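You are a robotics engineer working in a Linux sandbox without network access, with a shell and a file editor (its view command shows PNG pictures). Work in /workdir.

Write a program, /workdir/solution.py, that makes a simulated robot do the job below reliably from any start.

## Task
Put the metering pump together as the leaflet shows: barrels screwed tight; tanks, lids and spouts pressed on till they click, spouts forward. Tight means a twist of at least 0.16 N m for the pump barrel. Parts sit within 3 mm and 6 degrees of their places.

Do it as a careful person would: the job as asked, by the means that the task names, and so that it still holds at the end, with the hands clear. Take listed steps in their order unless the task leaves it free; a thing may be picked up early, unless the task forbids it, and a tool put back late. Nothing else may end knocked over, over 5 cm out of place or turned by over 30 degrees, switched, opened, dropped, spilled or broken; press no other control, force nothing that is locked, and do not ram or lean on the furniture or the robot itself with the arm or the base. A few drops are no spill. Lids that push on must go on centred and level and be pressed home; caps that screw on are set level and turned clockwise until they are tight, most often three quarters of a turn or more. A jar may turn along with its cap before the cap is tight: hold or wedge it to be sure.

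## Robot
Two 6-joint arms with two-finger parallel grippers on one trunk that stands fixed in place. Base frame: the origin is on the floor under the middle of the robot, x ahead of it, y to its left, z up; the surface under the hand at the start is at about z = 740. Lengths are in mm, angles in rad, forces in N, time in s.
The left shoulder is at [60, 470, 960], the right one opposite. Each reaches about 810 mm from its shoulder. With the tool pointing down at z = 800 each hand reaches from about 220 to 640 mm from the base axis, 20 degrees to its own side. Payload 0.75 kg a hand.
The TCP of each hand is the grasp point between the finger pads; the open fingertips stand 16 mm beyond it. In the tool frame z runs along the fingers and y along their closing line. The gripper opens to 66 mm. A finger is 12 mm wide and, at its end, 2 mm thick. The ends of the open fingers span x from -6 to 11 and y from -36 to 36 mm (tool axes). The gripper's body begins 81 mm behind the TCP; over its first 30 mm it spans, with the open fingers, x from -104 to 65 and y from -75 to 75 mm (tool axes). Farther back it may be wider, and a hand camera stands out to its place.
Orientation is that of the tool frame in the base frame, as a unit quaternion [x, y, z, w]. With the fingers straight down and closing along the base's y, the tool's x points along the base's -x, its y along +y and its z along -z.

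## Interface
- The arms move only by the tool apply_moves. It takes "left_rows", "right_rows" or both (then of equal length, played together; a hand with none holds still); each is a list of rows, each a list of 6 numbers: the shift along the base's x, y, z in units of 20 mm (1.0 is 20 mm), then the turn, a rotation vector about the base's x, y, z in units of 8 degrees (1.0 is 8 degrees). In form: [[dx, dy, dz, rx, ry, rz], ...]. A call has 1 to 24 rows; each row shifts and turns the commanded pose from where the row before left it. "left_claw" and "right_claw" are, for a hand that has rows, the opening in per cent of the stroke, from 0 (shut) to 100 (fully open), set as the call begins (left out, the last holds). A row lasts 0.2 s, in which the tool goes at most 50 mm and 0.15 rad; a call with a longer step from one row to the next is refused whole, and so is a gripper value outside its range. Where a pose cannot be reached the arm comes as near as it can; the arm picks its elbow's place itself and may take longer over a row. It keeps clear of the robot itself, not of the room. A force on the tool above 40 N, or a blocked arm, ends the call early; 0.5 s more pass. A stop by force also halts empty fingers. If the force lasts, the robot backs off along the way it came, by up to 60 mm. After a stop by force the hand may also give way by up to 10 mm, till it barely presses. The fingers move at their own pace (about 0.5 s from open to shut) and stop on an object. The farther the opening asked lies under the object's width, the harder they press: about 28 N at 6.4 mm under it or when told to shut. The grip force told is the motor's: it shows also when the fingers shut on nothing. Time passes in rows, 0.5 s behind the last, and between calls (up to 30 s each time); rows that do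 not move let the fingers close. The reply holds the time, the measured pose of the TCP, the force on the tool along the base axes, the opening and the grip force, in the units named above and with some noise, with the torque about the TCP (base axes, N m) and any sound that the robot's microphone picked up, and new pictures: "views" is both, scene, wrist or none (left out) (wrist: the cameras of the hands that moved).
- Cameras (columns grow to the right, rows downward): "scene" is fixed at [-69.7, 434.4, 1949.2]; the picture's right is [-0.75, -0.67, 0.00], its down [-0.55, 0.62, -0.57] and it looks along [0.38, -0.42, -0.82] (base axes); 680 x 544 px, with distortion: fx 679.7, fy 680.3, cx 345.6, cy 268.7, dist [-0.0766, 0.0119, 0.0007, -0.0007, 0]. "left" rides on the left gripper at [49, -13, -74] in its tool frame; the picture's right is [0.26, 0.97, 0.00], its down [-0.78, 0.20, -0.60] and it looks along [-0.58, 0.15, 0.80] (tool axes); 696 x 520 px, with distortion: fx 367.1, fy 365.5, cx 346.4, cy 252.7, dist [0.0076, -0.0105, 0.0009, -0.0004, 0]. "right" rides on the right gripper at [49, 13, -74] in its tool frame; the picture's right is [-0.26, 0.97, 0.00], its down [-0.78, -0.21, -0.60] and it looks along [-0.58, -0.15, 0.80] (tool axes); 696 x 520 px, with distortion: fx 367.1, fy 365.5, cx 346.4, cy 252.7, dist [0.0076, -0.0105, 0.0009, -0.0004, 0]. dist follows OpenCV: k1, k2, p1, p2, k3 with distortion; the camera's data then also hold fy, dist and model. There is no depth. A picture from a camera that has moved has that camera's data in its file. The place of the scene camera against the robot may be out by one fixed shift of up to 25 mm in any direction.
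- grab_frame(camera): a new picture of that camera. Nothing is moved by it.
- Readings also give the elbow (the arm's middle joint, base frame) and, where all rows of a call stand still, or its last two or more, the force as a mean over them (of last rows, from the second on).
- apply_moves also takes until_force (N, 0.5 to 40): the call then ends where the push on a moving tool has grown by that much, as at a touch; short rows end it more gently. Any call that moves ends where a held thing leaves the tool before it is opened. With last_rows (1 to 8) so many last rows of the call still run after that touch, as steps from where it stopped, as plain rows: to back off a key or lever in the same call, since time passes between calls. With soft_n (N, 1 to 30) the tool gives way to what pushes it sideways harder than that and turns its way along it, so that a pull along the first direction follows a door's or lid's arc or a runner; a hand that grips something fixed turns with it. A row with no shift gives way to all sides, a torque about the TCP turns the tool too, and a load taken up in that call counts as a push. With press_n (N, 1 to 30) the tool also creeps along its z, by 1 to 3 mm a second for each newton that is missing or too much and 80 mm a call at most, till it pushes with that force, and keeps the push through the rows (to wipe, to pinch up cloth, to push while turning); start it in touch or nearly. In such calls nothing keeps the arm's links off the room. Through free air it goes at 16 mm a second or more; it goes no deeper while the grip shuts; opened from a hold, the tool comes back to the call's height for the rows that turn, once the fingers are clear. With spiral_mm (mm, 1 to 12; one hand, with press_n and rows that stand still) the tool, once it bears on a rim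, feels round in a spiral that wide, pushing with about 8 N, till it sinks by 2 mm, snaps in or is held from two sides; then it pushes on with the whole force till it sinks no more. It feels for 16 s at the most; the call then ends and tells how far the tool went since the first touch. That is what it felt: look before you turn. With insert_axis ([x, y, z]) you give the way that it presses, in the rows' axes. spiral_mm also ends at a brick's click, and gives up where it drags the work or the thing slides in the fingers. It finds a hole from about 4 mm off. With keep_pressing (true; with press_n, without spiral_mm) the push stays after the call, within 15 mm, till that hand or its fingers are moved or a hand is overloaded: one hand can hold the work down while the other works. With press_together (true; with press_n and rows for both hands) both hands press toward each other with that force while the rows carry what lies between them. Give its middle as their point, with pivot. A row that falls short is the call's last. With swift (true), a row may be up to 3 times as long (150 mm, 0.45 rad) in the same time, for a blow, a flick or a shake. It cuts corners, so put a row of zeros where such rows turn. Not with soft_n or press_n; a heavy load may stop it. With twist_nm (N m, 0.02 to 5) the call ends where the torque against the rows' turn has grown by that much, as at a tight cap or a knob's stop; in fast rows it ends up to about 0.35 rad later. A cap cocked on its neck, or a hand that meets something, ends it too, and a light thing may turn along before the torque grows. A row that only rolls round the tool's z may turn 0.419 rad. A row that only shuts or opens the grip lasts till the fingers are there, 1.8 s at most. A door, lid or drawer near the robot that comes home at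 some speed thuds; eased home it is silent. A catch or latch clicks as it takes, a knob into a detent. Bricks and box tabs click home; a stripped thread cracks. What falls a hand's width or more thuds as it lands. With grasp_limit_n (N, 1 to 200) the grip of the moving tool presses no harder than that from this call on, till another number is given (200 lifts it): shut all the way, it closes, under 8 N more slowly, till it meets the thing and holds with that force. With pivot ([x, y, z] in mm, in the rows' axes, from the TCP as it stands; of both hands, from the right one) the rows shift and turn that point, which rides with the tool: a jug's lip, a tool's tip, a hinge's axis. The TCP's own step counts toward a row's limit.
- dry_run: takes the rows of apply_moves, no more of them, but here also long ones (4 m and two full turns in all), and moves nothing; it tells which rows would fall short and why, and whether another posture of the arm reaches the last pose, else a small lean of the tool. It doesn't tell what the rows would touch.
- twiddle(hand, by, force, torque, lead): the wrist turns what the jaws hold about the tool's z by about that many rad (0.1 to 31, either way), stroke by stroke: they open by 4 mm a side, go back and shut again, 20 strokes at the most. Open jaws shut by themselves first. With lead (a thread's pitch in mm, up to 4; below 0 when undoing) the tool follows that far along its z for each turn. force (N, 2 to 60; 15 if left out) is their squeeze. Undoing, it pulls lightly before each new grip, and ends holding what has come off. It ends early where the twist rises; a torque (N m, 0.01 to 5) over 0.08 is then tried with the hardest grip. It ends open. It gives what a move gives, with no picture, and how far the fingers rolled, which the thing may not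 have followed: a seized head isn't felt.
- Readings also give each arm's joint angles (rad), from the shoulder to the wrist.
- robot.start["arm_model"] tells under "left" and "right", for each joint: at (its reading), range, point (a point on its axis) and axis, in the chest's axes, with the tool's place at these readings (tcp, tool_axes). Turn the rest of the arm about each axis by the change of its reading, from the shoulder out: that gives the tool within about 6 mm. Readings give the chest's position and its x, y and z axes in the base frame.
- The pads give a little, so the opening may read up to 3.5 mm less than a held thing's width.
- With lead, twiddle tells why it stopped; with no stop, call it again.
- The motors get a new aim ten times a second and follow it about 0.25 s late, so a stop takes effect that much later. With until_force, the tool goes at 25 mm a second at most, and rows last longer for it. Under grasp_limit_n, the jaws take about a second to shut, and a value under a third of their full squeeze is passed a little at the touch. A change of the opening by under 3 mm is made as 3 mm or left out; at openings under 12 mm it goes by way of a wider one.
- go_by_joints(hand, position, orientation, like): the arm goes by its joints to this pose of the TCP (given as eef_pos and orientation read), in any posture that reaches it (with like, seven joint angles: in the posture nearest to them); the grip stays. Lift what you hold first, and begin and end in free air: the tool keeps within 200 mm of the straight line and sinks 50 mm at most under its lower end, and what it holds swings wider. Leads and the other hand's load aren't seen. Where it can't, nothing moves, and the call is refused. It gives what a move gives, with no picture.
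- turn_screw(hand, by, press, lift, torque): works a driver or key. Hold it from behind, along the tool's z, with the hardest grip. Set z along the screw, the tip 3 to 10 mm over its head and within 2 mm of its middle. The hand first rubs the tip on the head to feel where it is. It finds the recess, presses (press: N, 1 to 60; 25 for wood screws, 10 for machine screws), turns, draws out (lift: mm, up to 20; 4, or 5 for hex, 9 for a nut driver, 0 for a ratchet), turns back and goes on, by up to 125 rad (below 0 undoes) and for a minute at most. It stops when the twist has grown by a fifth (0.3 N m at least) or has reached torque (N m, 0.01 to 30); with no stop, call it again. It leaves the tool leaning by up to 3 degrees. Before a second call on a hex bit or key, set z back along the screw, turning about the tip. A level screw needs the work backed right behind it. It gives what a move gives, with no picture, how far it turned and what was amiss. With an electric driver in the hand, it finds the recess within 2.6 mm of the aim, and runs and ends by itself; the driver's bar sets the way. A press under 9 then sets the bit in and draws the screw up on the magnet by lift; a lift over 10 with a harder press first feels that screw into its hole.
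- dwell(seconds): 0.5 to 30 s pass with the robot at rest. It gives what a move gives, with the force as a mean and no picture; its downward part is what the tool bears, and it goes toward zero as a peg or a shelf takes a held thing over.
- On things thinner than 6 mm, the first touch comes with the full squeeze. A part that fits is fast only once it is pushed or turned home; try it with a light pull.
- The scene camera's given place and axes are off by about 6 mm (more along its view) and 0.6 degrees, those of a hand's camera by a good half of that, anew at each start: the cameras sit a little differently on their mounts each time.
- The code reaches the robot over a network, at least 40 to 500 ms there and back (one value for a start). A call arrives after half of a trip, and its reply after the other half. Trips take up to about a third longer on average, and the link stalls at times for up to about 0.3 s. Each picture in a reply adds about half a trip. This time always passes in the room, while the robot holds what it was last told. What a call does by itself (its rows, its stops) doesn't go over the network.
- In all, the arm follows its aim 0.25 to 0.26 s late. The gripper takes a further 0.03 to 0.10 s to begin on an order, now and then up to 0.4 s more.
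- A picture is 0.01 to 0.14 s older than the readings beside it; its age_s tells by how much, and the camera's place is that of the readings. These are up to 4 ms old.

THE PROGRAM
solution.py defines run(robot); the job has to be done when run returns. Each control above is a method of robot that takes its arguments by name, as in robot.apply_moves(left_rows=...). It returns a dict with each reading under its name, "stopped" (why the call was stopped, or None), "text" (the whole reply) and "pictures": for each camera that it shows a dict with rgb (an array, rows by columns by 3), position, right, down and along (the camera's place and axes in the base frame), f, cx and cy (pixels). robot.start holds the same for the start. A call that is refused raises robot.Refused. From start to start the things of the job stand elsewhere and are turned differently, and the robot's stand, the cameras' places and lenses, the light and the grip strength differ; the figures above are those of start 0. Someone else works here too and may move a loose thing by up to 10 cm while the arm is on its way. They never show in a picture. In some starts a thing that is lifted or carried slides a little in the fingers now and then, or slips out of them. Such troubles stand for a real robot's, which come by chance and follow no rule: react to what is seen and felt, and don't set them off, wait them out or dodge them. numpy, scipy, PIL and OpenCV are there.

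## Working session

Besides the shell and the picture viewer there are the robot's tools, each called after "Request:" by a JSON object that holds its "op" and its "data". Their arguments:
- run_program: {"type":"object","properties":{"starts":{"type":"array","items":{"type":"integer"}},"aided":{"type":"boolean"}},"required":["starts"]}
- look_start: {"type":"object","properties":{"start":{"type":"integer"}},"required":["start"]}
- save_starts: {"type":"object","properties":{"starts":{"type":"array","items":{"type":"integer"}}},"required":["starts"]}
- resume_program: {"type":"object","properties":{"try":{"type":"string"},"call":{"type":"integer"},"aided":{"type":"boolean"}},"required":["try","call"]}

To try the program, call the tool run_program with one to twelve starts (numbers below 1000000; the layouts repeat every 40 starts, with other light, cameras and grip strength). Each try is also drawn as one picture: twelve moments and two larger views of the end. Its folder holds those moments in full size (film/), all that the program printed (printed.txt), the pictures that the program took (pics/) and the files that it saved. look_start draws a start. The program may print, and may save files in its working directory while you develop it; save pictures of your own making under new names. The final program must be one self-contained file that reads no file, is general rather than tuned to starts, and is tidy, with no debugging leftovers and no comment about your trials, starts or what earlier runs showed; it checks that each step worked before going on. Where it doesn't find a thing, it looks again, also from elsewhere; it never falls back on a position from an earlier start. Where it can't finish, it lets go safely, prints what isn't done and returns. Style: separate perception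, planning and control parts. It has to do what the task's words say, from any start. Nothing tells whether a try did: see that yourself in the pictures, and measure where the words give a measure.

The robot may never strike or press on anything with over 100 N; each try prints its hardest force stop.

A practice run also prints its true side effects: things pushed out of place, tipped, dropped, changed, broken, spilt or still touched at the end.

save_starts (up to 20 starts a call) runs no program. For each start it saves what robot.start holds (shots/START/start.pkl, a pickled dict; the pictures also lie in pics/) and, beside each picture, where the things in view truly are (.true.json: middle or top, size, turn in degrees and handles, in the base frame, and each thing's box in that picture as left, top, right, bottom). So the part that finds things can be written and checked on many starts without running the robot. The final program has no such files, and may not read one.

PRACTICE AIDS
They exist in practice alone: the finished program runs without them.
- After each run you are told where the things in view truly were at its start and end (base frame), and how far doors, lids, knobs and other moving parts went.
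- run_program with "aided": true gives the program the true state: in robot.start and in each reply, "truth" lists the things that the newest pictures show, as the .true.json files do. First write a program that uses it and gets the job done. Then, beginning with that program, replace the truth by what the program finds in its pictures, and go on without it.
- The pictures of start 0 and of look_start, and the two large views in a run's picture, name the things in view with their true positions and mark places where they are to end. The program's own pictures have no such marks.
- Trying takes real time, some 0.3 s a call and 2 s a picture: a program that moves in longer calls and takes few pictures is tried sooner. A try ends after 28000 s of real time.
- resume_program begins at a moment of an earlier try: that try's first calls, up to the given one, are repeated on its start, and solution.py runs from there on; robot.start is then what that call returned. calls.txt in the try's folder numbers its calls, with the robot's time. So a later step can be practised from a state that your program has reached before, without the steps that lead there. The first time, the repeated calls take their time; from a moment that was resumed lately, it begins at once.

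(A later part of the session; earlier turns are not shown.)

```bash
cd /workdir && ls -la src dev runs | head -80 && wc -l src/*.py && cat dev/build.py dev/harness.py
```

```text
dev:
total 228
drwxr-xr-x 3 agent agent 4096 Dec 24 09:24 .
drwxr-xr-x 9 agent agent 4096 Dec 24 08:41 ..
drwxr-xr-x 2 agent agent 4096 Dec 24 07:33 __pycache__
-rw-r--r-- 1 agent agent  716 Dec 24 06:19 an1.py
-rw-r--r-- 1 agent agent  534 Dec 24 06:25 an2.py
-rw-r--r-- 1 agent agent  678 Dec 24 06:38 an3.py
-rw-r--r-- 1 agent agent  708 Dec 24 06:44 an4.py
-rw-r--r-- 1 agent agent  654 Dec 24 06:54 an5.py
-rw-r--r-- 1 agent agent 1632 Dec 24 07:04 an6.py
-rw-r--r-- 1 agent agent  658 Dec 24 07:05 an7.py
-rw-r--r-- 1 agent agent 1837 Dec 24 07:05 an8.py
-rw-r--r-- 1 agent agent 2295 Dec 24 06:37 arm1.py
-rw-r--r-- 1 agent agent 2164 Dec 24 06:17 ba0.py
-rw-r--r-- 1 agent agent 1954 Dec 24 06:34 base1.py
-rw-r--r-- 1 agent agent 1014 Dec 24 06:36 base2.py
-rw-r--r-- 1 agent agent 1264 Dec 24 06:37 base3.py
-rw-r--r-- 1 agent agent  750 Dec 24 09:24 build.py
-rw-r--r-- 1 agent agent 1280 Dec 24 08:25 cal.py
-rw-r--r-- 1 agent agent  452 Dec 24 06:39 crop1.py
-rw-r--r-- 1 agent agent  374 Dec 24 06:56 crop2.py
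-rw-r--r-- 1 agent agent  543 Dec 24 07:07 crop3.py
-rw-r--r-- 1 agent agent 2144 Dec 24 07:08 dims.py
-rw-r--r-- 1 agent agent 1449 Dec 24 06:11 exp1.py
-rw-r--r-- 1 agent agent  889 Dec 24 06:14 exp2.py
-rw-r--r-- 1 agent agent 1924 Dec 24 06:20 exp3.py
-rw-r--r-- 1 agent agent  494 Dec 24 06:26 exp4.py
-rw-r--r-- 1 agent agent 1696 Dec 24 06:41 exp5.py
-rw-r--r-- 1 agent agent 1400 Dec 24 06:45 exp6.py
-rw-r--r-- 1 agent agent 3898 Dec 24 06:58 exp7.py
-rw-r--r-- 1 agent agent 6545 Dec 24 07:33 exp8.py
-rw-r--r-- 1 agent agent 1365 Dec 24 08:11 exp9.py
-rw-r--r-- 1 agent agent 1144 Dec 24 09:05 fake.py
-rw-r--r-- 1 agent agent 3372 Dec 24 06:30 fingfit.py
-rw-r--r-- 1 agent agent  794 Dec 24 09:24 harness.py
-rw-r--r-- 1 agent agent 1873 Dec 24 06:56 hull1.py
-rw-r--r-- 1 agent agent 4837 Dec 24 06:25 kin0.py
-rw-r--r-- 1 agent agent 1027 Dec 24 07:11 layouts.py
-rw-r--r-- 1 agent agent  818 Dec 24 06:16 mont.py
-rw-r--r-- 1 agent agent 2857 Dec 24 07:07 parts1.py
-rw-r--r-- 1 agent agent 1285 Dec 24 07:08 parts2.py
-rw-r--r-- 1 agent agent  330 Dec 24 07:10 parts3.py
-rw-r--r-- 1 agent agent 1604 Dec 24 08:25 parts4.py
-rw-r--r-- 1 agent agent 1062 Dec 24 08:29 parts5.py
-rw-r--r-- 1 agent agent  582 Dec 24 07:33 pic.py
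-rw-r--r-- 1 agent agent 1220 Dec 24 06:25 plot.py
-rw-r--r-- 1 agent agent 2425 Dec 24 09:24 rec.py
-rw-r--r-- 1 agent agent  538 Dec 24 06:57 t_base.py
-rw-r--r-- 1 agent agent 1400 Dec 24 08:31 t_find.py
-rw-r--r-- 1 agent agent  717 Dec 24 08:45 t_fing.py
-rw-r--r-- 1 agent agent 1472 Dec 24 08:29 t_hold.py
-rw-r--r-- 1 agent agent  719 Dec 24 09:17 t_p3.py
-rw-r--r-- 1 agent agent 2692 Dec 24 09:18 t_plan.py
-rw-r--r-- 1 agent agent  981 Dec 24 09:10 t_plan2.py
-rw-r--r-- 1 agent agent 1254 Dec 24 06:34 util.py
-rw-r--r-- 1 agent agent 2171 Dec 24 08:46 views1.py

runs:
total 96
drwxr-xr-x 24 agent agent 4096 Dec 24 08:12 .
drwxr-xr-x  9 agent agent 4096 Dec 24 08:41 ..
drwxr-xr-x  3 agent agent 4096 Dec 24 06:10 003_start4
drwxr-xr-x  4 agent agent 4096 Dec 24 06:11 004_start5
drwxr-xr-x  4 agent agent 4096 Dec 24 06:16 005_start5
drwxr-xr-x  4 agent agent 4096 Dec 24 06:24 006_start13
drwxr-xr-x  4 agent agent 4096 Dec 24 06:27 007_start3
drwxr-xr-x  4 agent agent 4096 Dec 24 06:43 008_start5
drwxr-xr-x  4 agent agent 4096 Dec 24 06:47 009_start13
drwxr-xr-x  4 agent agent 4096 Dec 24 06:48 009_start24
drwxr-xr-x  4 agent agent 4096 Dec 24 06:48 009_start5
drwxr-xr-x  4 agent agent 4096 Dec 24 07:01 010_start10
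drwxr-xr-x  4 agent agent 4096 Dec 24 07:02 010_start13
drwxr-xr-x  4 agent agent 4096 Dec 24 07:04 010_start4
drwxr-xr-x  4 agent agent 4096 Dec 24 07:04 010_start5
drwxr-xr-x  4 agent agent 4096 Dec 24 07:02 010_start6
drwxr-xr-x  4 agent agent 4096 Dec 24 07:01 010_start8
drwxr-xr-x  4 agent agent 4096 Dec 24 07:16 011_start15
drwxr-xr-x  4 agent agent 4096 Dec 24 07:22 011_start20
drwxr-xr-x  4 agent agent 4096 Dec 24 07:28 011_start27
   105 src/a_geometry.py
   104 src/b2_kit.py
   107 src/b_shapes.py
    75 src/c2_world.py
   265 src/c_vision.py
    66 src/d2_tracking.py
   196 src/d_finding.py
   101 src/e_kinematics.py
   262 src/f2_plan.py
   163 src/f_space.py
   153 src/g_control.py
   136 src/h_hands.py
   146 src/i_lookout.py
   245 src/j_fitter.py
   102 src/k_job.py
  2226 total
"build.py [dev] -> /workdir/solution.py"
import sys,re,glob
order='a_geometry b_shapes b2_kit c_vision c2_world d_finding d2_tracking e_kinematics f_space f2_plan g_control h_hands i_lookout j_fitter k_job'.split()
dev='dev' in sys.argv; out=[]
for n in order:
    L=open(f'/workdir/src/{n}.py').read().split('\n')
    L=[l for l in L if not re.match(r'from \w+ import \*',l) and (dev or not l.rstrip().endswith('#dev'))]
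    out.append('\n'.join(L).strip('\n'))
s=out[0]
for part in out[1:]: s+=('\n\n\n' if part.startswith(('#','def','class','@')) or True else '\n\n')+part
if dev: s+='\n\n'+open('/workdir/dev/harness.py').read()
open(sys.argv[-1] if sys.argv[-1].endswith('.py') and len(sys.argv)>1 else '/workdir/solution.py','w').write(s+'\n')
# ---------------- dev harness: records calls, logs traces and changes of the truth
import sys,time,traceback; sys.path.insert(0,'/workdir/dev')
from rec import Recorder
_run=run
def run(robot):
    robot=Recorder(robot); log=open('log.txt','w'); t0=time.time()
    def out(*a):
        if a[0]=='job': robot.job=a[1]; return
        print(f'[{robot.n-1}]',*a,file=log,flush=True)
        if a[0] in('=====','TROUBLE'): print(f'      t={robot.t:.0f} real={time.time()-t0:.0f} cpu={time.process_time():.0f}',file=log,flush=True)
    TRACE.append(lambda *a: a[0] in('     try','   ranked') or out(*a)); robot.log=out
    try: _run(robot)
    except Exception: out(traceback.format_exc()); print('EXCEPTION')
    out(f'END t={robot.t:.0f} real={time.time()-t0:.0f} cpu={time.process_time():.0f}')
```

```bash
cd /workdir && cat src/g_control.py src/h_hands.py
```

```text
from f2_plan import *
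# =============================================================================================
# Control: moving an arm with soft joints
# =============================================================================================


class Trouble(Exception):
    """A step that did not work."""


def camera_pose(picture):
    axes = np.array([picture["right"], picture["down"], picture["along"]]).T
    return pose(picture["position"], Rotation.from_matrix(axes).as_matrix())


class Arm:
    """Sends an arm along postures. The commands lead each joint by its friction and its load."""

    STIFFNESS = np.array([90, 300, 700, 100, 300, 50]) * 1000.0       # N mm per rad
    FRICTION = np.array([2, 7.5, 5, 2, 3, 2]) / 1000                  # rad of lag without a load
    GEAR_LOSS = np.array([0, 0.48, 0.6, 0, 0, 0])                     # more lag, as a share of the sag
    RUN_UP = np.array([4, 12, 7, 5, 5, 5]) / 1000                     # rad

    def __init__(self, robot, hand):
        self.robot, self.hand, start = robot, hand, robot.start
        self.origin = np.round(np.add(start["chest position"], start["arm_model"][hand]["point"][1]))
        self._read(start)
        mount = inverse(shifted(arm_chain(self.q)[2], self.origin)) @ camera_pose(start["pictures"][hand])
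        self.lighting = Lighting()
        shift = finger_shift(View(start["pictures"][hand], mount, self.lighting), pose(), self.opening)
        self.kinematics = Kinematics(pose(self.origin), shifted(mount, -shift))
        self.heard, self.view = "", None
        outward = rot_z(math.copysign(0.3, self.origin[1]))
        self.parked = arm_joints(pose(outward @ [330, 0, 130], outward @ DOWN))
        self._let_be()

    @property
    def tool(self):
        return self.kinematics.tool(self.q)

    def _read(self, reply):
        """Takes in the readings; the pose reading adds a digit to the joint readings."""
        self.reply, hand = reply, self.hand
        coarse = np.array(reply[f"{hand}_joint angles"])[[0, 1, 3, 4, 5, 6]] * JOINT_SIGNS[hand]
        read = pose(reply[f"{hand}_eef_pos"] - self.origin, Rotation.from_quat(reply[f"{hand}_orientation"]).as_matrix())
        weight, slopes = spread(0.06, 0.04), jacobian(coarse)
        self.q = coarse + np.linalg.solve(slopes.T @ weight @ slopes + np.eye(6) / 0.0005 ** 2,
                                          slopes.T @ weight @ difference(read, arm_chain(coarse)[2]))
        self.opening, self.squeeze = reply[f"{hand}_gripper_width"], reply[f"{hand}_finger_force"]
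        self.force = np.array(reply.get(f"{hand}_mean force", reply[f"{hand}_wrist_force"]))
        self.torque = np.array(reply[f"{hand}_wrist_torque"])

    def _let_be(self):
        """The robot's command now is the one that holds the arm where it stands."""
        self.wanted, self.way = self.q, np.zeros(6)
        self.aim = self._aim_at(self.q, 0 * Z)

    def _aim_at(self, q, push):
        sag = weight_torques(q) / self.STIFFNESS
        load = jacobian(q)[:3].T @ (self.kinematics.shoulder[:3, :3].T @ push) / self.STIFFNESS
        return arm_chain(q - sag + load + self.way * (self.FRICTION + self.GEAR_LOSS * np.abs(sag)))[2]

    def _rows_to(self, aim):
        step = difference(aim, self.aim)
        count = int(max(np.linalg.norm(step[:3]) / 48, np.linalg.norm(step[3:]) / 0.145)) + 1
        self.aim = aim
        return [(np.r_[step[:3] / 20, np.degrees(step[3:]) / 8] / count).tolist()] * count

    def _send(self, rows, **options):
        while rows:
            cut = len(rows) if len(rows) <= 24 else min(24, len(rows) - 4)
            batch, rows = rows[:cut], rows[cut:]
            extras = {key: value for key, value in options.items() if key != "views" or not rows}
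            try:
                self._read(self.robot.apply_moves(**{f"{self.hand}_rows": batch}, **extras))
            except self.robot.Refused as refusal:
                self._let_be()
                raise Trouble(f"a move was refused ({refusal})") from None
            self.heard += str(self.reply.get("heard") or "")
            if self.reply["stopped"] or "out of reach" in self.reply["text"]:
                self._let_be()
                raise Trouble(f"the {self.hand} arm was stopped ({self.reply['stopped'] or 'out of reach'})")

    def follow(self, path, push=0 * Z, touching=False, rest=1, **options):
        """Goes through the postures. Unless the hand touches something, its lag is learnt at the end."""
        rows, reached = [], self.wanted if touching else self.q
        for k, q in enumerate(path):
            back = ((q - reached) * self.way <= 0) & (np.abs(q - reached) > 1e-3)
            self.way = np.where(back, np.sign(q - reached), self.way)
            if k == 0 and back[1:3].any():
                rows += self._rows_to(self._aim_at(reached, push))
            rows += self._rows_to(self._aim_at(q, push))
            reached = np.where((q - reached) * self.way > 0, q, reached)
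        self.wanted = path[-1]
        self._send(rows + [[0.0] * 6] * rest, **options)
        if not touching:
            lag = difference(self._aim_at(self.q, push), self.aim)
            self.aim = displaced(self.aim, lag * [1, 1, 1, 0.6, 0.6, 0.6])

    def press(self, tool, push, **options):
        """Holds a tool pose against something, with a force."""
        self.wanted = self.kinematics.solve(tool)
        self._send(self._rows_to(self._aim_at(self.wanted, push)) + [[0.0] * 6] * 2, **options)

    def glide(self, tool, step=8.0, **options):
        """Goes straight to a tool pose."""
        start = self.kinematics.tool(self.wanted) if options.get("touching") else self.tool
        path = line(self.kinematics, start, tool, step)
        if path is None:
            raise Trouble(f"a place is out of the {self.hand} arm's reach")
        self.follow(path, **options)

    def advance(self, shift, **options):
        """Shifts the wanted pose on, whatever the hand may touch."""
        self.glide(shifted(self.kinematics.tool(self.wanted), shift), touching=True, rest=0, **options)

    def settle(self, tool, point, tolerance):
        """Comes down to a tool pose again and again, until a point (in tool axes) is over its place.

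        Each joint makes a short run-up, so that its friction acts the same way every time and further on.
        """
        self.way = np.where(self.kinematics.solve(shifted(tool, -3 * Z)) > self.kinematics.solve(tool), 1, -1)
        offset, run_up = 0 * Z, self.way * self.RUN_UP
        for gain in (1, 0.7, 0.6, 0.6, 0.5, 0.5, 0.5, 0.5):
            wanted = self.kinematics.solve(shifted(tool, offset))
            if not in_range(wanted):
                raise Trouble(f"a place is out of the {self.hand} arm's reach")
            self.wanted, self.way = wanted, -self.way
            rows = self._rows_to(self._aim_at(wanted - run_up, 0 * Z)) + [[0.0] * 6]
            self.way = -self.way
            for share in (1, 0.6, 0.3, 0):
                rows += self._rows_to(self._aim_at(wanted - share * run_up, 0 * Z))
            self._send(rows)
            miss = move(self.tool, point) - move(tool, point)
            trace('    settle', miss, np.degrees(difference(self.tool, tool)[3:])) #dev
            if np.linalg.norm(miss * [1, 1, 0.2]) < tolerance:
                break
            offset = offset - gain * miss

    def set_opening(self, opening):
        """Opens the fingers that far, or shuts them on something, and waits till they have done so."""
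        for _ in range(3):
            before = self.opening
            self._send([[0.0] * 6] * 2, **{f"{self.hand}_claw": min(100.0, 100 * opening / FULL_OPENING)})
            if abs(self.opening - opening) < 2 or (self.squeeze > 15 and abs(self.opening - before) < 0.5):
                break

    def look(self):
        """A view from the hand's camera, with the arm at rest."""
        self._send([[0.0] * 6], views="wrist")
        self.view = View(self.reply["pictures"][self.hand], self.kinematics.camera(self.q), self.lighting)
        self.view.hide_fingers(self.tool, self.opening)
        return self.view
from g_control import *
# =============================================================================================
# Control: taking, carrying and leaving parts
# =============================================================================================


class Hands:
    """Both arms, of which one works at a time while the other is parked."""

    def __init__(self, robot, world):
        self.arms, self.world = [Arm(robot, hand) for hand in ("left", "right")], world
        self.arm = None         # the one that is not parked
        self.part = None        # what it holds
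        self.planned = None     # the grasp as it was planned
        self.anchor = None      # as it was last measured against something that the part stood on
        self.grasp = None       # and as it was last seen

    @property
    def hold(self):
        """The held part's pose in tool axes."""
        return inverse(self.grasp.tool)

    @property
    def load(self):
        return (self.part.kind.shape, self.hold) if self.part else None

    @property
    def held_pose(self):
        return self.arm.tool @ self.hold

    def travel(self, arm, posture, opening=None):
        """Takes an arm to a posture along a clear way. Empty fingers are set to an opening first."""
        if self.arm not in (None, arm):
            self.park()
        self.arm, space = arm, Space(self.world.bodies())
        if opening and abs(opening - arm.opening) > 2:
            arm.set_opening(opening)

        def route_between(start, end):
            return route(arm.kinematics, space, start, end, arm.opening, self.load)

        way = route_between(arm.q, posture)
        if way is None:
            halves = route_between(arm.q, arm.parked), route_between(arm.parked, posture)
            if None in halves:
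                raise Trouble(f"there is no clear way for the {arm.hand} arm")
            way = halves[0] + halves[1]
        arm.follow(np.vstack([sweep(*leg) for leg in zip([arm.q, *way], way)]))
        self.check_grip()

    def park(self):
        if self.arm:
            self.travel(self.arm, self.arm.parked)
        self.arm = None

    def look_at(self, arm, target, distance, turn=0.0, pitch=0.0):
        """A view of a target from above the loose parts, or None if the arm cannot get one."""
        posture = viewpoint(arm.kinematics, Space(self.world.bodies()), target, distance, FULL_OPENING,
                            self.load if arm is self.arm else None, math.radians(turn), math.radians(pitch))
        if posture is None:
            return None
        self.travel(arm, posture)
        if not self.part and arm.opening < FULL_OPENING - 3:
            arm.set_opening(FULL_OPENING)
        return arm.look()

    def take(self, part, visit):
        arm, grasp, world = visit.arm, visit.grasp, self.world
        spin = inverse(part.pose) @ visit.pose
        self.travel(arm, arm.kinematics.solve(grasp.standoff(visit.tool)), grasp.opening)
        fit, merit = refit(arm.look(), part, world.bodies(part), [6, 6, 0.8], [1, 1, 4])
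        if merit is not None and merit < 0.22:
            part.lose()
            raise Trouble(f"the {part.kind.name} is no longer where it was")
        part.pose = fit.pose @ spin
        world.note_peg(part)
        tool = part.pose @ grasp.tool
        if np.linalg.norm((grasp.standoff(tool) - arm.tool)[:3, 3]) > 2:
            arm.glide(grasp.standoff(tool))
        arm.glide(tool @ pose(-Z * 5), step=10)
        arm.glide(tool, step=3)
        trace('   reached', difference(arm.tool, tool) * [1, 1, 1, 57, 57, 57]) #dev
        if np.linalg.norm((tool - arm.tool)[:3, 3]) > 2:
            arm.settle(tool, grasp.pads, 1.2)
        arm.set_opening(0)
        trace('   shut', arm.opening, grasp.width, arm.squeeze, difference(arm.tool, tool) * [1, 1, 1, 57, 57, 57]) #dev
        if not -4 < arm.opening - grasp.width < 2:
            arm.set_opening(grasp.opening)
            arm.glide(grasp.standoff(tool))
            part.lose()
            raise Trouble(f"the fingers did not shut on the {part.kind.name}")
        hold = inverse(arm.tool) @ part.pose
        middle = move(hold, Z * ((grasp.pads - hold[:3, 3]) @ hold[:3, 2]))
        hold = shifted(turned(hold, align(hold[:3, 2], unit(hold[:3, 2] * [1, 0, 1])), middle), -Y * middle[1])
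        self.part, self.planned, part.pose = part, grasp, None
        self.grasp = self.anchor = replace(grasp, tool=inverse(hold))
        self.measure_hold(arm.look(), self.held_pose[2, 3], 0.8)
        arm.glide(shifted(arm.tool, Z * visit.station.lift), step=5)
        self.watch(arm.look())

    def check_grip(self):
        if self.part and self.arm.opening < self.grasp.width - 4.5:
            part, self.part.last, self.part = self.part, move(self.held_pose, self.part.kind.shape.centre), None
            raise Trouble(f"the {part.kind.name} slipped out of the fingers")

    def watch(self, view):
        """Sees how the part sits in the fingers now."""
        self.check_grip()
        tool = self.arm.tool
        fit, moved = fit_held(view, self.part.kind.shape, tool @ inverse(self.anchor.tool), tool @ pose(self.grasp.pads),
                              self.world.bodies())
        self.grasp = replace(self.grasp, tool=inverse(fit.pose) @ tool)
        if moved:
            self.anchor = self.grasp

    def measure_hold(self, view, height, doubt):
        """The same, and better, while the part stands at a known height."""
        fit = fit_standing(view, self.part.kind.shape, self.held_pose, height, doubt, self.world.bodies())
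        trace('   standing', round(fit.share, 2), round(fit.found), difference(fit.pose, self.held_pose) * [1, 1, 1, 57, 57, 57]) #dev
        self.grasp = self.anchor = replace(self.grasp, tool=inverse(fit.pose) @ self.arm.tool)

    def let_go(self):
        """Opens the fingers and draws back from the part."""
        arm, part = self.arm, self.part
        part.pose, self.part = self.held_pose, None
        arm.set_opening(self.grasp.opening)
        arm.glide(self.grasp.standoff(arm.tool))

    def get_clear(self):
        """After a step went wrong, lifts a held part out of whatever it may be in."""
        self.check_grip()
        if self.part:
            shape, T, space = self.part.kind.shape, self.held_pose, Space(self.world.bodies())
            if space.part_clearance(shape, T) < 8:
                self.arm.glide(shifted(self.arm.tool, Z * space.lift(shape, T, 15)), step=4)
            self.watch(self.arm.look())
```

```bash
cd /workdir && cat src/i_lookout.py src/j_fitter.py src/k_job.py
```

```text
from h_hands import *
# =============================================================================================
# Control: looking around
# =============================================================================================

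TABLE_HEIGHT = 740.0
BASE_VIEWS = ((360, 0, 15), (300, -75, 10), (300, 75, 10), (270, 0, 40), (300, 35, -15), (230, -35, 25),
              (330, 45, 30), (330, -45, 30), (260, 0, 10))      # distance, turn, pitch
SEARCH_ORDER = ("tank", "lid", "barrel", "rack", "piston", "yoke", "spout", "strainer", "peg")


class Lookout:
    """Takes the cameras where they have to be to find the base and the parts."""

    def __init__(self, robot, hands, world):
        self.robot, self.hands, self.world = robot, hands, world
        self.searches = 0

    def survey(self):
        """Finds the base, calibrates both arms on it, and finds the leaflet and the parts."""
        world, views = self.world, []
        self._anchor_world()
        for arm in self.hands.arms:
            views += self._calibrate(arm) + self._scan(arm, 0)
        leaflet = search_leaflet(views)
        trace('  leaflet', round(leaflet.share, 2), leaflet.pose[:3, 3]) #dev
        if leaflet.share > 0.3:
            world.leaflet = LEAFLET, leaflet.pose
        holders = [Part(RACK), Part(PEG), Part(PEG)]
        world.holders += holders
        for part in sorted(world.parts + holders, key=lambda part: SEARCH_ORDER.index(part.kind.family)):
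            self._find(part, views)
        world.holders = [holder for holder in world.holders if holder.pose is not None]

    def _find(self, part, views):
        part.pose = find_thing(views, part.kind, self.world.bodies())
        if part.pose is not None:
            self.world.note_peg(part)
        return part.pose is not None

    def _overviews(self):
        """Views in the robot's frame that may show the base."""
        pictures, arms = self.robot.start["pictures"], self.hands.arms
        for arm in arms:
            arm.follow(sweep(arm.q, arm.parked))
        for picture in (self.robot.grab_frame(camera="scene")["pictures"]["scene"], *pictures.values()):
            yield View(picture, camera_pose(picture), Lighting())
        for arm, y in itertools.product(arms, (150, 0)):
            arm.follow(sweep(arm.q, arm.kinematics.solve(pose([330, math.copysign(y, arm.origin[1]), 1020], DOWN))))
            view = arm.look()
            arm.follow(sweep(arm.q, arm.parked))
            yield view

    def _anchor_world(self):
        for view in self._overviews():
            score, base = search_base(view, TABLE_HEIGHT - TABLE_TOP + PLATE_TOP, np.array([480, 0]), 330,
                                      np.radians(np.arange(-180, 180, 6)))
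            trace('  overview', round(score, 2), base[:3, 3], yaw_of(base)) #dev
            if score > 0.55:
                for arm in self.hands.arms:
                    arm.kinematics = Kinematics(inverse(base) @ arm.kinematics.shoulder, arm.kinematics.mount)
                return
        raise Trouble("the pump base was not found")

    def _calibrate(self, arm):
        """Shows the base to an arm's camera from several sides; gives the views."""
        kinematics, shots = arm.kinematics, []
        for distance, turn, pitch in BASE_VIEWS:
            view = len(kinematics.sightings) < 6 and self.hands.look_at(arm, PLATE_TOP * Z, distance, turn, pitch)
            if not view:
                continue
            shots.append((view, arm.q))
            guess = pose()
            if len(kinematics.sightings) < 4:
                guess = search_base(view, PLATE_TOP, np.zeros(2), 90, np.radians(np.arange(-12, 13, 3)))[1]
            fit = fit_pose([view], BASE, guess, spread(30, 8), [(BOARD, guess)], (25, 16, 10, 6, 4, 3, 3))
            trace('  sighting', arm.hand, round(fit.share, 2), difference(fit.pose, pose()) * [1, 1, 1, 57, 57, 57]) #dev
            if fit.share > 0.6:
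                kinematics.learn(arm.q, inverse(view.camera) @ fit.pose, fit.information)
        if len(kinematics.sightings) < 3:
            raise Trouble(f"the {arm.hand} camera did not make out the pump base")
        for view, q in shots:
            view.camera = kinematics.camera(q)
        return [view for view, _ in shots]

    def _scan(self, arm, turn):
        """Views of an arm's half of the board."""
        side = math.copysign(1, arm.origin[1])
        targets = ((-60, 180), (-60, 360), (40, 360), (40, 180), (170, 180), (170, 360))
        return [view for x, y in targets if (view := self.hands.look_at(arm, np.array([x, side * y, 20]), 340, turn, 5))]

    def _nearer_arm(self, point):
        return min(self.hands.arms, key=lambda arm: np.linalg.norm(arm.kinematics.shoulder[:3, 3] - point))

    def _around(self, point, turn):
        """Views of one place from several sides."""
        arm = self._nearer_arm(point)
        return [view for more, pitch in ((-55, 15), (0, 30), (0, -5), (55, 15))
                if (view := self.hands.look_at(arm, point * [1, 1, 0] + 20 * Z, 320, turn + more, pitch))]

    def find_missing(self, parts):
        """Looks for each of some parts whose place is not known: where it was, then all over the board."""
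        for part in parts:
            if part.pose is not None:
                continue
            self.searches += 1
            turn = 20 * (self.searches % 3 - 1)
            if part.last is not None and self._find(part, self._around(part.last, turn)):
                continue
            for more in (40, -40):
                views = [view for arm in self.hands.arms for view in self._scan(arm, turn + more)]
                if self._find(part, views + self._around(0 * Z, turn + more)):
                    break

    def find_base_again(self):
        """For a base that has been moved."""
        for view in self._around(self.world.base[:3, 3], 0):
            score, guess = search_base(view, PLATE_TOP, self.world.base[:2, 3], 130, np.radians(np.arange(-45, 46, 3)))
            fit = fit_pose([view], BASE, guess, spread([8, 8, 1], [0.2, 0.2, 4]), [(BOARD, pose())], (16, 10, 6, 4, 3))
            if fit.share > 0.5:
                self.world.move_base(fit.pose)
                self.world.base_astray = False
                return

    def inspect(self, part, visit):
        """Makes sure, from above, that a part and its neighbours are still in their places."""
        arm, R = visit.arm, visit.tool[:3, :3]
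        out = part.centre - arm.kinematics.shoulder[:3, 3]
        turn = wrap(math.atan2(-R[1, 0], -R[0, 0]) - math.atan2(out[1], out[0]))
        view = self.hands.look_at(arm, part.centre, 250, math.degrees(turn), 10)
        near = [other for other in self.world.parts if other.pose is not None and not other.mounted
                and np.linalg.norm(other.centre - part.centre) < 200]
        self._check(view, near, [4, 4, 1], 7)

    def check_pump(self):
        """Makes sure that the parts that went on last are still on."""
        outer = [part for part in self.world.parts if part.mounted and part.kind.family in ("lid", "yoke", "spout")]
        for arm in self.hands.arms:
            self._check(self.hands.look_at(arm, move(self.world.base, [-10, 0, 90]), 260, 0, 25), outer, 2, 5)

    def _check(self, view, parts, doubt, limit):
        for part in parts if view else []:
            fit, merit = refit(view, part, self.world.bodies(part), doubt, [1, 1, 3])
            if merit is not None and (merit < 0.14 or np.linalg.norm((fit.pose - part.pose)[:3, 3]) > limit and merit > 0.4):
                part.lose()
                raise Trouble(f"the {part.kind.name} is no longer where it was")
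from i_lookout import *
# =============================================================================================
# Control: fitting parts
# =============================================================================================

SEEK = ((0, 0), (0, 0), (1, 0), (-1, 0), (0, 0.9), (0, -0.9), (2, 0), (-2, 0), (1.2, 1.5), (-1.2, -1.5))    # mm
STROKE_STEP = math.radians(10)
TIGHT_TORQUE = 0.13         # N m at the wrist's last joint; a barrel that runs free takes less


@dataclass
class Socket:
    where: object           # gives the part's pose when it is home, from the newest poses of the supports
    supports: list          # parts that make the socket; none if the base does
    entry: float
    catch: float


class Fitter:
    """Brings the held part home in its socket, or sets it down."""

    def __init__(self, hands, world):
        self.hands, self.world = hands, world

    @property
    def arm(self):
        return self.hands.arm

    def _height(self, goal):
        return self.hands.held_pose[2, 3] - goal[2, 3]

    def _tool_over(self, goal, shift):
        return shifted(goal, shift) @ self.hands.grasp.tool

    def leave(self, visit):
        """Leaves the held part at a station and checks that it has stayed there."""
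        part, station, world = self.hands.part, visit.station, self.world
        kind = part.kind
        if station.side is not None:
            spin = pose(R=rot_z(yaw_of(visit.pose) - yaw_of(world.seat(kind, station.side))))
            socket = Socket(lambda: world.seat(kind, station.side) @ spin, world.supports(kind, station.side),
                            kind.entry, kind.catch)
            self._insert(visit, socket)
            self._fasten(kind, socket.where())
            self.hands.let_go()
            self._check_seated(part, socket.where(), station.side)
            return
        if station.peg:
            socket = Socket(lambda: pose(station.peg.pose[:3, 3], visit.pose[:3, :3]), [station.peg], PEG.shape.top, 0)
            self._insert(visit, socket)
        else:
            self._set_down(visit)
        self._ease()
        self.hands.let_go()

    def _set_down(self, visit):
        hands, arm = self.hands, self.arm
        hands.travel(arm, arm.kinematics.solve(shifted(visit.tool, Z * 32)))
        self._watch(arm.look(), visit)
        arm.glide(self._tool_over(visit.pose, Z * 12))
        arm.glide(self._tool_over(visit.pose, Z * 5), step=3)
        if abs(self._lower(visit.pose, 0)) > 6:
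            raise Trouble(f"the {hands.part.kind.name} did not come to stand on the board")

    def _watch(self, view, visit):
        self.hands.watch(view)
        change = difference(self.hands.grasp.tool, visit.grasp.tool)
        if np.linalg.norm(change[3:]) > 0.1 or np.linalg.norm(change[:3]) > 6:
            raise Trouble(f"the {self.hands.part.kind.name} has slid in the fingers")

    def _locate(self, view, socket, doubt):
        """Sees where the socket is, as this arm has it."""
        world, held = self.world, [(self.hands.part.kind.shape, self.hands.held_pose)]
        if not any(support.kind is PEG for support in socket.supports):
            start = world.base if doubt < 1 else pose(world.base[:3, 3] * [1, 1, 0], rot_z(yaw_of(world.base)))
            base = fit_base(view, start, world.bodies()[1:] + held, doubt)
            if base is None:
                world.base_astray = True
                raise Trouble("the pump base is no longer where it was")
            world.move_base(base)
        for support in socket.supports:
            wobble = doubt if support.kind.family in ("piston", "peg") else 0.5
            fit, _ = refit(view, support, world.bodies(support) + held, [wobble, wobble, 0.3], wobble / 1.5)
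            if fit.share > 0.3:
                support.pose = fit.pose

    def _insert(self, visit, socket):
        """Looks at a socket from aside and from above, then finds it with the part's foot."""
        hands, arm, world = self.hands, self.arm, self.world
        lift = Z * visit.station.lift
        supports = [support.body for support in socket.supports] or world.bodies()[:1]
        aside = socket_viewpoint(arm.kinematics, arm.view, shifted(visit.tool, lift), arm.opening, hands.load, supports,
                                 world.bodies(), move(visit.pose, Z * socket.entry))
        trace('   aside', (aside - visit.tool)[:3, 3]) #dev
        hands.travel(arm, arm.kinematics.solve(aside))
        self._watch(view := arm.look(), visit)
        self._locate(view, socket, 1.5)
        hover = self._tool_over(socket.where(), lift)
        arm.glide(shifted(hover, Z * max(aside[2, 3] - hover[2, 3], 10)), step=15)
        arm.glide(hover)
        self._watch(view := arm.look(), visit)
        self._locate(view, socket, 0.6)
        if lift[2] > socket.entry + 20:
            arm.settle(self._tool_over(socket.where(), lift), hands.hold[:3, 3], 1.2)
        out = unit(-arm.tool[:3, 0] * [1, 1, 0])
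        for ahead, across in SEEK:
            goal, arm.heard = socket.where(), ""
            start = self._tool_over(goal, Z * (socket.entry + 2.5) + ahead * out + across * np.cross(Z, out))
            arm.glide(start, step=5)
            arm.settle(start, hands.hold[:3, 3], 0.4)
            height = self._lower(goal, socket.entry)
            if height < max((socket.entry + socket.catch) / 2 + 0.4, socket.entry - 5):
                return
            self._watch(view := arm.look(), visit)
            self._locate(view, socket, 0.6)
            if abs(self._height(socket.where()) - socket.entry) < 2.5:
                hands.measure_hold(view, socket.where()[2, 3] + socket.entry, 0.4)
            trace('   missed', (hands.held_pose - socket.where())[:3, 3]) #dev
            arm.glide(shifted(arm.tool, Z * 5), step=5)
        raise Trouble(f"the {hands.part.kind.name} did not go in")

    def _lower(self, goal, entry):
        """Lowers the held part till something bears it; gives its height over the goal."""
        arm, wanted = self.arm, self._height(goal)
        while wanted > -10:
            step = 5 if 9 < wanted < entry - 6 else 2
            arm.advance(-Z * step)
            wanted -= step
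            lag = self._height(goal) - wanted
            trace(f'    lower {wanted:.1f}', (self.hands.held_pose - goal)[:3, 3], arm.force, arm.heard) #dev
            if lag > 6.5 or (lag > 2.5 and arm.force[2] > 6):
                break
        self.hands.check_grip()
        return self._height(goal)

    def _press(self, goal, limit, done):
        """Presses down harder and harder, up to a force, till something is done."""
        arm = self.arm
        tool = arm.kinematics.tool(arm.wanted)
        for force in range(4, 48, 4):
            if done() or arm.force[2] > limit or self._height(goal) < -5:
                break
            arm.press(tool, -Z * force)
            trace(f'    press {force}', (self.hands.held_pose - goal)[:3, 3], arm.force, arm.heard) #dev
        else:
            force = 44
        for way in (X, Y, -X, -Y, 0 * Z):
            if done():
                break
            arm.press(shifted(tool, 2 * way), -Z * max(force - 8, 0))
            trace(f'    wiggle', (self.hands.held_pose - goal)[:3, 3], arm.force, arm.heard) #dev

    def _ease(self):
        self.arm.press(self.arm.tool, -Z * 2)

    def _fasten(self, kind, goal):
        arm = self.arm
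        if kind.family == "barrel":
            return self._screw(goal)

        def home():
            return "snap" in arm.heard if kind.family in CLICKING else self._height(goal) < 2

        try:
            self._press(goal, 29 if kind.family in CLICKING else 18, home)
        except Trouble:
            trace('    press stopped', arm.force, arm.heard) #dev
            self.hands.check_grip()
        self._ease()
        if not home():
            raise Trouble(f"the {kind.name} did not go home")

    def _swing(self, goal, grasp):
        """The least and the greatest turn of the hand about the barrel at which it can hold it."""
        kinematics, space, ends = self.arm.kinematics, Space(self.world.bodies()), []
        for way in (-1, 1):
            turn, last = 0.0, kinematics.solve(goal @ grasp.tool)
            while abs(turn) < 2.0:
                tool = goal @ pose(R=rot_z(turn + way * STROKE_STEP / 2)) @ grasp.tool
                q = kinematics.solve(np.array([tool, shifted(tool, 6 * Z)]))
                if not (in_range(q).all() and np.abs(q - last).max() < 0.4
                        and np.isfinite(crowding_cost(kinematics, space, [tool], grasp.opening))):
                    break
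                turn, last = turn + way * STROKE_STEP / 2, q[0]
            ends.append(turn)
        return ends

    def _screw(self, goal):
        """Turns a barrel clockwise, stroke by stroke, till it twice does not turn on and stands on the plate."""
        hands, arm = self.hands, self.arm
        part, height, turn, tight = hands.part, hands.part.kind.catch, 0.0, 0
        low, high = self._swing(goal, hands.grasp)

        def postures(start, end):
            turns = np.linspace(start, end, int(abs(end - start) / STROKE_STEP + 1.5) + 1)[1:]
            return arm.kinematics.solve(shifted(goal, Z * max(height, 0)) @ np.array([pose(R=rot_z(a)) for a in turns]) @ hands.grasp.tool)

        for _ in range(60):
            while turn > low + 0.01:
                start, turn = turn, max(turn - (2 if tight else 3) * STROKE_STEP, low)
                height -= THREAD_PITCH * (start - turn) / (2 * math.pi)
                try:
                    arm.follow(postures(start, turn), push=-Z * 3 * (height > 4), touching=True, rest=0)
                except Trouble:
                    trace('    stroke stopped', arm.force) #dev
                    turn = wrap(yaw_of(hands.held_pose) - yaw_of(goal))
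                    break
                torque = -arm.tool[:3, 2] @ arm.kinematics.shoulder[:3, :3] @ arm.torque
                trace(f'    turn {(part.kind.catch - height) * 240:.0f} torque {torque:.2f}', (hands.held_pose - goal)[:3, 3], arm.force, arm.opening, arm.heard) #dev
                if torque > TIGHT_TORQUE and height < 1.5:
                    tight += 1
                    break
            arm.set_opening(hands.grasp.opening)
            if tight > 1 or height < -1.2:
                seen = Part(part.kind, shifted(goal, Z * max(height, 0)))
                fit, _ = refit(arm.look(), seen, self.world.bodies(), [1, 1, 3], 0.7)
                height, tight = fit.pose[2, 3] - goal[2, 3], 0
                if height < 1.6:
                    return
            if hands.grasp is not hands.planned:
                hands.grasp = hands.planned
                low, high = self._swing(goal, hands.grasp)
            start, turn = turn, min(high, max(turn, low + 1.0)) if tight else high
            way = postures(start, turn)
            arm.follow(way)
            tool = arm.kinematics.tool(way[-1])
            if np.linalg.norm((tool - arm.tool)[:3, 3]) > 1.8:
                arm.settle(tool, hands.grasp.pads, 1.2)
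            arm.set_opening(0)
            hands.check_grip()
        hands.let_go()
        raise Trouble(f"the {part.kind.name} did not get tight")

    def _check_seated(self, part, goal, side):
        part.pose = goal
        fit, merit = refit(self.arm.look(), part, self.world.bodies(part), 2, 2)
        if merit is None or merit < 0.25:
            view = self.hands.look_at(self.arm, part.centre, 220, 0, 25)
            fit, merit = refit(view, part, self.world.bodies(part), 2, 2) if view else (fit, merit)
        miss = difference(fit.pose, goal)
        clicked = part.kind.family in CLICKING
        if not clicked and merit is not None and (merit < 0.12 or np.linalg.norm(miss[:3]) > 3.5 and merit > 0.3):
            part.lose()
            raise Trouble(f"the {part.kind.name} did not stay in its place")
        part.side = side
from j_fitter import *
# =============================================================================================
# The job
# =============================================================================================

MOST_LEGS, MOST_SETBACKS, TRIES_WITH_ONE_GRASP = 70, 25, 4


class Job:
    def __init__(self, robot):
        self.world = World()
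        self.hands = Hands(robot, self.world)
        self.lookout = Lookout(robot, self.hands, self.world)
        self.fitter = Fitter(self.hands, self.world)
        self.goal, self.tries = None, 0

    def assemble(self):
        """Works through the leaflet, one leg of one part's way at a time."""
        self.lookout.survey()
        setbacks = 0
        for _ in range(MOST_LEGS):
            try:
                if setbacks:
                    self.hands.get_clear()
                if self.world.base_astray:
                    self.lookout.find_base_again()
                if not self.world.open_steps():
                    return self.lookout.check_pump()
                if not self.hands.part:
                    self._pick_up()
                self._put_down()
            except Trouble as trouble:
                print(f"Setback: {trouble}.")
                trace('TROUBLE', trouble) #dev
                setbacks += 1
                if setbacks > MOST_SETBACKS:
                    raise

    def _choose(self):
        """The part to move next and its way. The seat that is harder to reach is filled first."""
        world, arms = self.world, self.hands.arms
        tasks = world.open_steps()[0]
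        self.lookout.find_missing([part for part in world.parts if part.last is not None
                                   or any(part.kind is kind for kind, _ in tasks)])
        middle = np.mean([arm.kinematics.shoulder[1, 3] for arm in arms]) - world.base[1, 3]
        first = -1 if tasks[0][0] is SPOUT or middle < 0 else 1
        kind, side = min(tasks, key=lambda task: -first * task[1])
        parts = [part for part in world.parts if part.kind is kind and not part.mounted and part.pose is not None]
        if not parts:
            raise Trouble(f"the {kind.name} was not found")
        seat = seat_station(world, parts[0], side)
        options = [(part, way) for part in parts if (way := plan_way(arms, world, part, seat))]
        options = options or [option for part in parts if (option := plan_room(arms, world, part, seat))]
        if not options:
            raise Trouble(f"the {kind.name} cannot be brought to its place")
        return min(options, key=lambda option: option[1].cost)

    def _pick_up(self):
        part, way = self._choose()
        trace('=====', part.kind.name, way.visits[-1].station.side, round(way.cost, 1), [(v.arm.hand, round(math.degrees(math.atan2(-v.grasp.tool[2, 0], -v.grasp.tool[2, 2]))), v.grasp.width, v.pose[:3, 3].astype(int).tolist()) for v in way.visits]) #dev
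        self.goal, self.tries = way.visits[-1].station, 0
        self.lookout.inspect(part, way.visits[0])
        self.hands.take(part, way.visits[0])

    def _put_down(self):
        """Leaves the held part at its goal or on the way there; at any rest if that has failed too often."""
        hands, world, way = self.hands, self.world, None
        held = hands.arm, hands.grasp
        self.tries += 1
        if self.goal and self.tries <= TRIES_WITH_ONE_GRASP:
            goal = self.goal if self.goal.side is None else seat_station(world, hands.part, self.goal.side)
            way = plan_way(hands.arms, world, hands.part, goal, held)
        way = way or plan_rest(hands.arms, world, hands.part, hands.held_pose[:3, 3], held)
        if not way:
            raise Trouble(f"there is no place within reach for the {hands.part.kind.name}")
        trace('  --> ', way.visits[1].station.side, way.visits[1].pose[:3, 3], round(way.cost, 1)) #dev
        self.fitter.leave(way.visits[1])

    def finish(self):
        """Sets down what is still held, takes the hands away and tells what is not done."""
        self.goal = None
        for _ in range(4):
            try:
                if self.hands.part:
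                    self.hands.get_clear()
                    self._put_down()
                self.hands.park()
                break
            except Trouble as trouble:
                print(f"Setback: {trouble}.")
        missing = [kind.name for step in self.world.open_steps() for kind, _ in step]
        print(f"Not mounted: {', '.join(missing)}." if missing else "The metering pump is assembled.")


def run(robot):
    job = Job(robot)
    trace('job', job) #dev
    try:
        job.assemble()
    except Trouble as trouble:
        print(f"Giving up: {trouble}.")
    job.finish()
```

Request:
{"op": "run_program", "data": {"starts": [15,20], "aided": true}}

```text
start 15: the program ran to its end; ended at 11 s after 4 calls; force stops 0; side effects: none; picture: runs/014_start15/film.png
truly, at the start (base frame, mm): strainer middle [526.0, -303.0, 767.0], turned 102.0 degrees; piston middle [370.0, -250.0, 795.0], turned 90.0 degrees; strainer middle [626.0, -367.0, 767.0], turned 64.0 degrees; piston middle [370.0, -310.0, 795.0], turned 90.0 degrees; yoke middle [430.0, 336.0, 770.0], turned 104.0 degrees; resin tank middle [628.0, 132.0, 797.0], turned -3.0 degrees; tank lid middle [566.0, 313.0, 759.0], turned 36.0 degrees; pump barrel middle [472.0, 142.0, 779.0], turned -92.0 degrees; spout middle [366.0, 358.0, 785.0], turned 173.0 degrees; hardener tank middle [579.0, -431.0, 797.0], turned -157.0 degrees; tank lid middle [508.0, -210.0, 759.0], turned 25.0 degrees; pump barrel middle [493.0, -444.0, 779.0], turned -150.0 degrees; spout middle [563.0, 193.0, 785.0], turned 155.0 degrees; pump base middle [435.0, -50.0, 770.0], turned -90.0 degrees; green carrying board middle [470.0, -50.0, 751.0], turned -90.0 degrees
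truly, at the end (base frame, mm): strainer middle [526.0, -303.0, 767.0], turned 102.0 degrees; piston middle [370.0, -250.0, 795.0], turned 90.0 degrees; strainer middle [626.0, -367.0, 767.0], turned 64.0 degrees; piston middle [370.0, -310.0, 795.0], turned 90.0 degrees; yoke middle [430.0, 336.0, 770.0], turned 104.0 degrees; resin tank middle [628.0, 132.0, 797.0], turned -3.0 degrees; tank lid middle [566.0, 313.0, 759.0], turned 36.0 degrees; pump barrel middle [472.0, 142.0, 779.0], turned -92.0 degrees; spout middle [366.0, 358.0, 785.0], turned 173.0 degrees; hardener tank middle [579.0, -431.0, 797.0], turned -157.0 degrees; tank lid middle [508.0, -210.0, 759.0], turned 25.0 degrees; pump barrel middle [493.0, -444.0, 779.0], turned -150.0 degrees; spout middle [563.0, 193.0, 785.0], turned 155.0 degrees; teal t-shirt middle [707.0, 618.0, 786.0], its own corners (two of the hem, then the upper outer ends) [[712.0, 646.0, 786.0], [614.0, 608.0, 741.0], [690.0, 644.0, 741.0], [780.0, 499.0, 741.0]], the middle of its top edge [695.0, 589.0, 747.0], 12% lying open
EXCEPTION

start 20: the program ran to its end; ended at 68 s after 29 calls; force stops 0; side effects: none; picture: runs/014_start20/film.png
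truly, at the start (base frame, mm): strainer middle [600.0, -399.0, 767.0], turned -77.0 degrees; piston middle [420.0, -250.0, 795.0], turned 90.0 degrees; strainer middle [527.0, -419.0, 767.0], turned -85.0 degrees; piston middle [420.0, -310.0, 795.0], turned 90.0 degrees; yoke middle [513.0, 235.0, 770.0], turned 102.0 degrees; resin tank middle [624.0, 131.0, 797.0], turned -137.0 degrees; tank lid middle [670.0, 272.0, 759.0], turned -7.0 degrees; pump barrel middle [484.0, -194.0, 779.0], turned 0.0 degrees; spout middle [405.0, 325.0, 785.0], turned -155.0 degrees; hardener tank middle [620.0, -213.0, 797.0], turned -175.0 degrees; tank lid middle [539.0, -259.0, 759.0], turned 80.0 degrees; pump barrel middle [478.0, -413.0, 779.0], turned -115.0 degrees; spout middle [563.0, 346.0, 785.0], turned 135.0 degrees; pump base middle [485.0, -50.0, 770.0], turned -90.0 degrees; green carrying board middle [520.0, -50.0, 751.0], turned -90.0 degrees
truly, at the end (base frame, mm): strainer middle [600.0, -399.0, 767.0], turned -77.0 degrees; strainer middle [527.0, -419.0, 767.0], turned -85.0 degrees; piston middle [420.0, -310.0, 795.0], turned 90.0 degrees; yoke middle [513.0, 235.0, 770.0], turned 102.0 degrees; resin tank middle [624.0, 131.0, 797.0], turned -137.0 degrees; tank lid middle [670.0, 272.0, 759.0], turned -7.0 degrees; spout middle [405.0, 325.0, 785.0], turned -155.0 degrees; hardener tank middle [620.0, -213.0, 797.0], turned -175.0 degrees; tank lid middle [539.0, -259.0, 759.0], turned 80.0 degrees; pump barrel middle [478.0, -413.0, 779.0], turned -115.0 degrees; spout middle [563.0, 346.0, 785.0], turned 135.0 degrees; teal t-shirt middle [757.0, 618.0, 786.0], its own corners (two of the hem, then the upper outer ends) [[762.0, 646.0,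 786.0], [664.0, 608.0, 741.0], [740.0, 644.0, 741.0], [830.0, 499.0, 741.0]], the middle of its top edge [745.0, 589.0, 747.0], 12% lying open; pump base middle [485.0, -50.0, 770.0], turned -90.0 degrees
EXCEPTION
```

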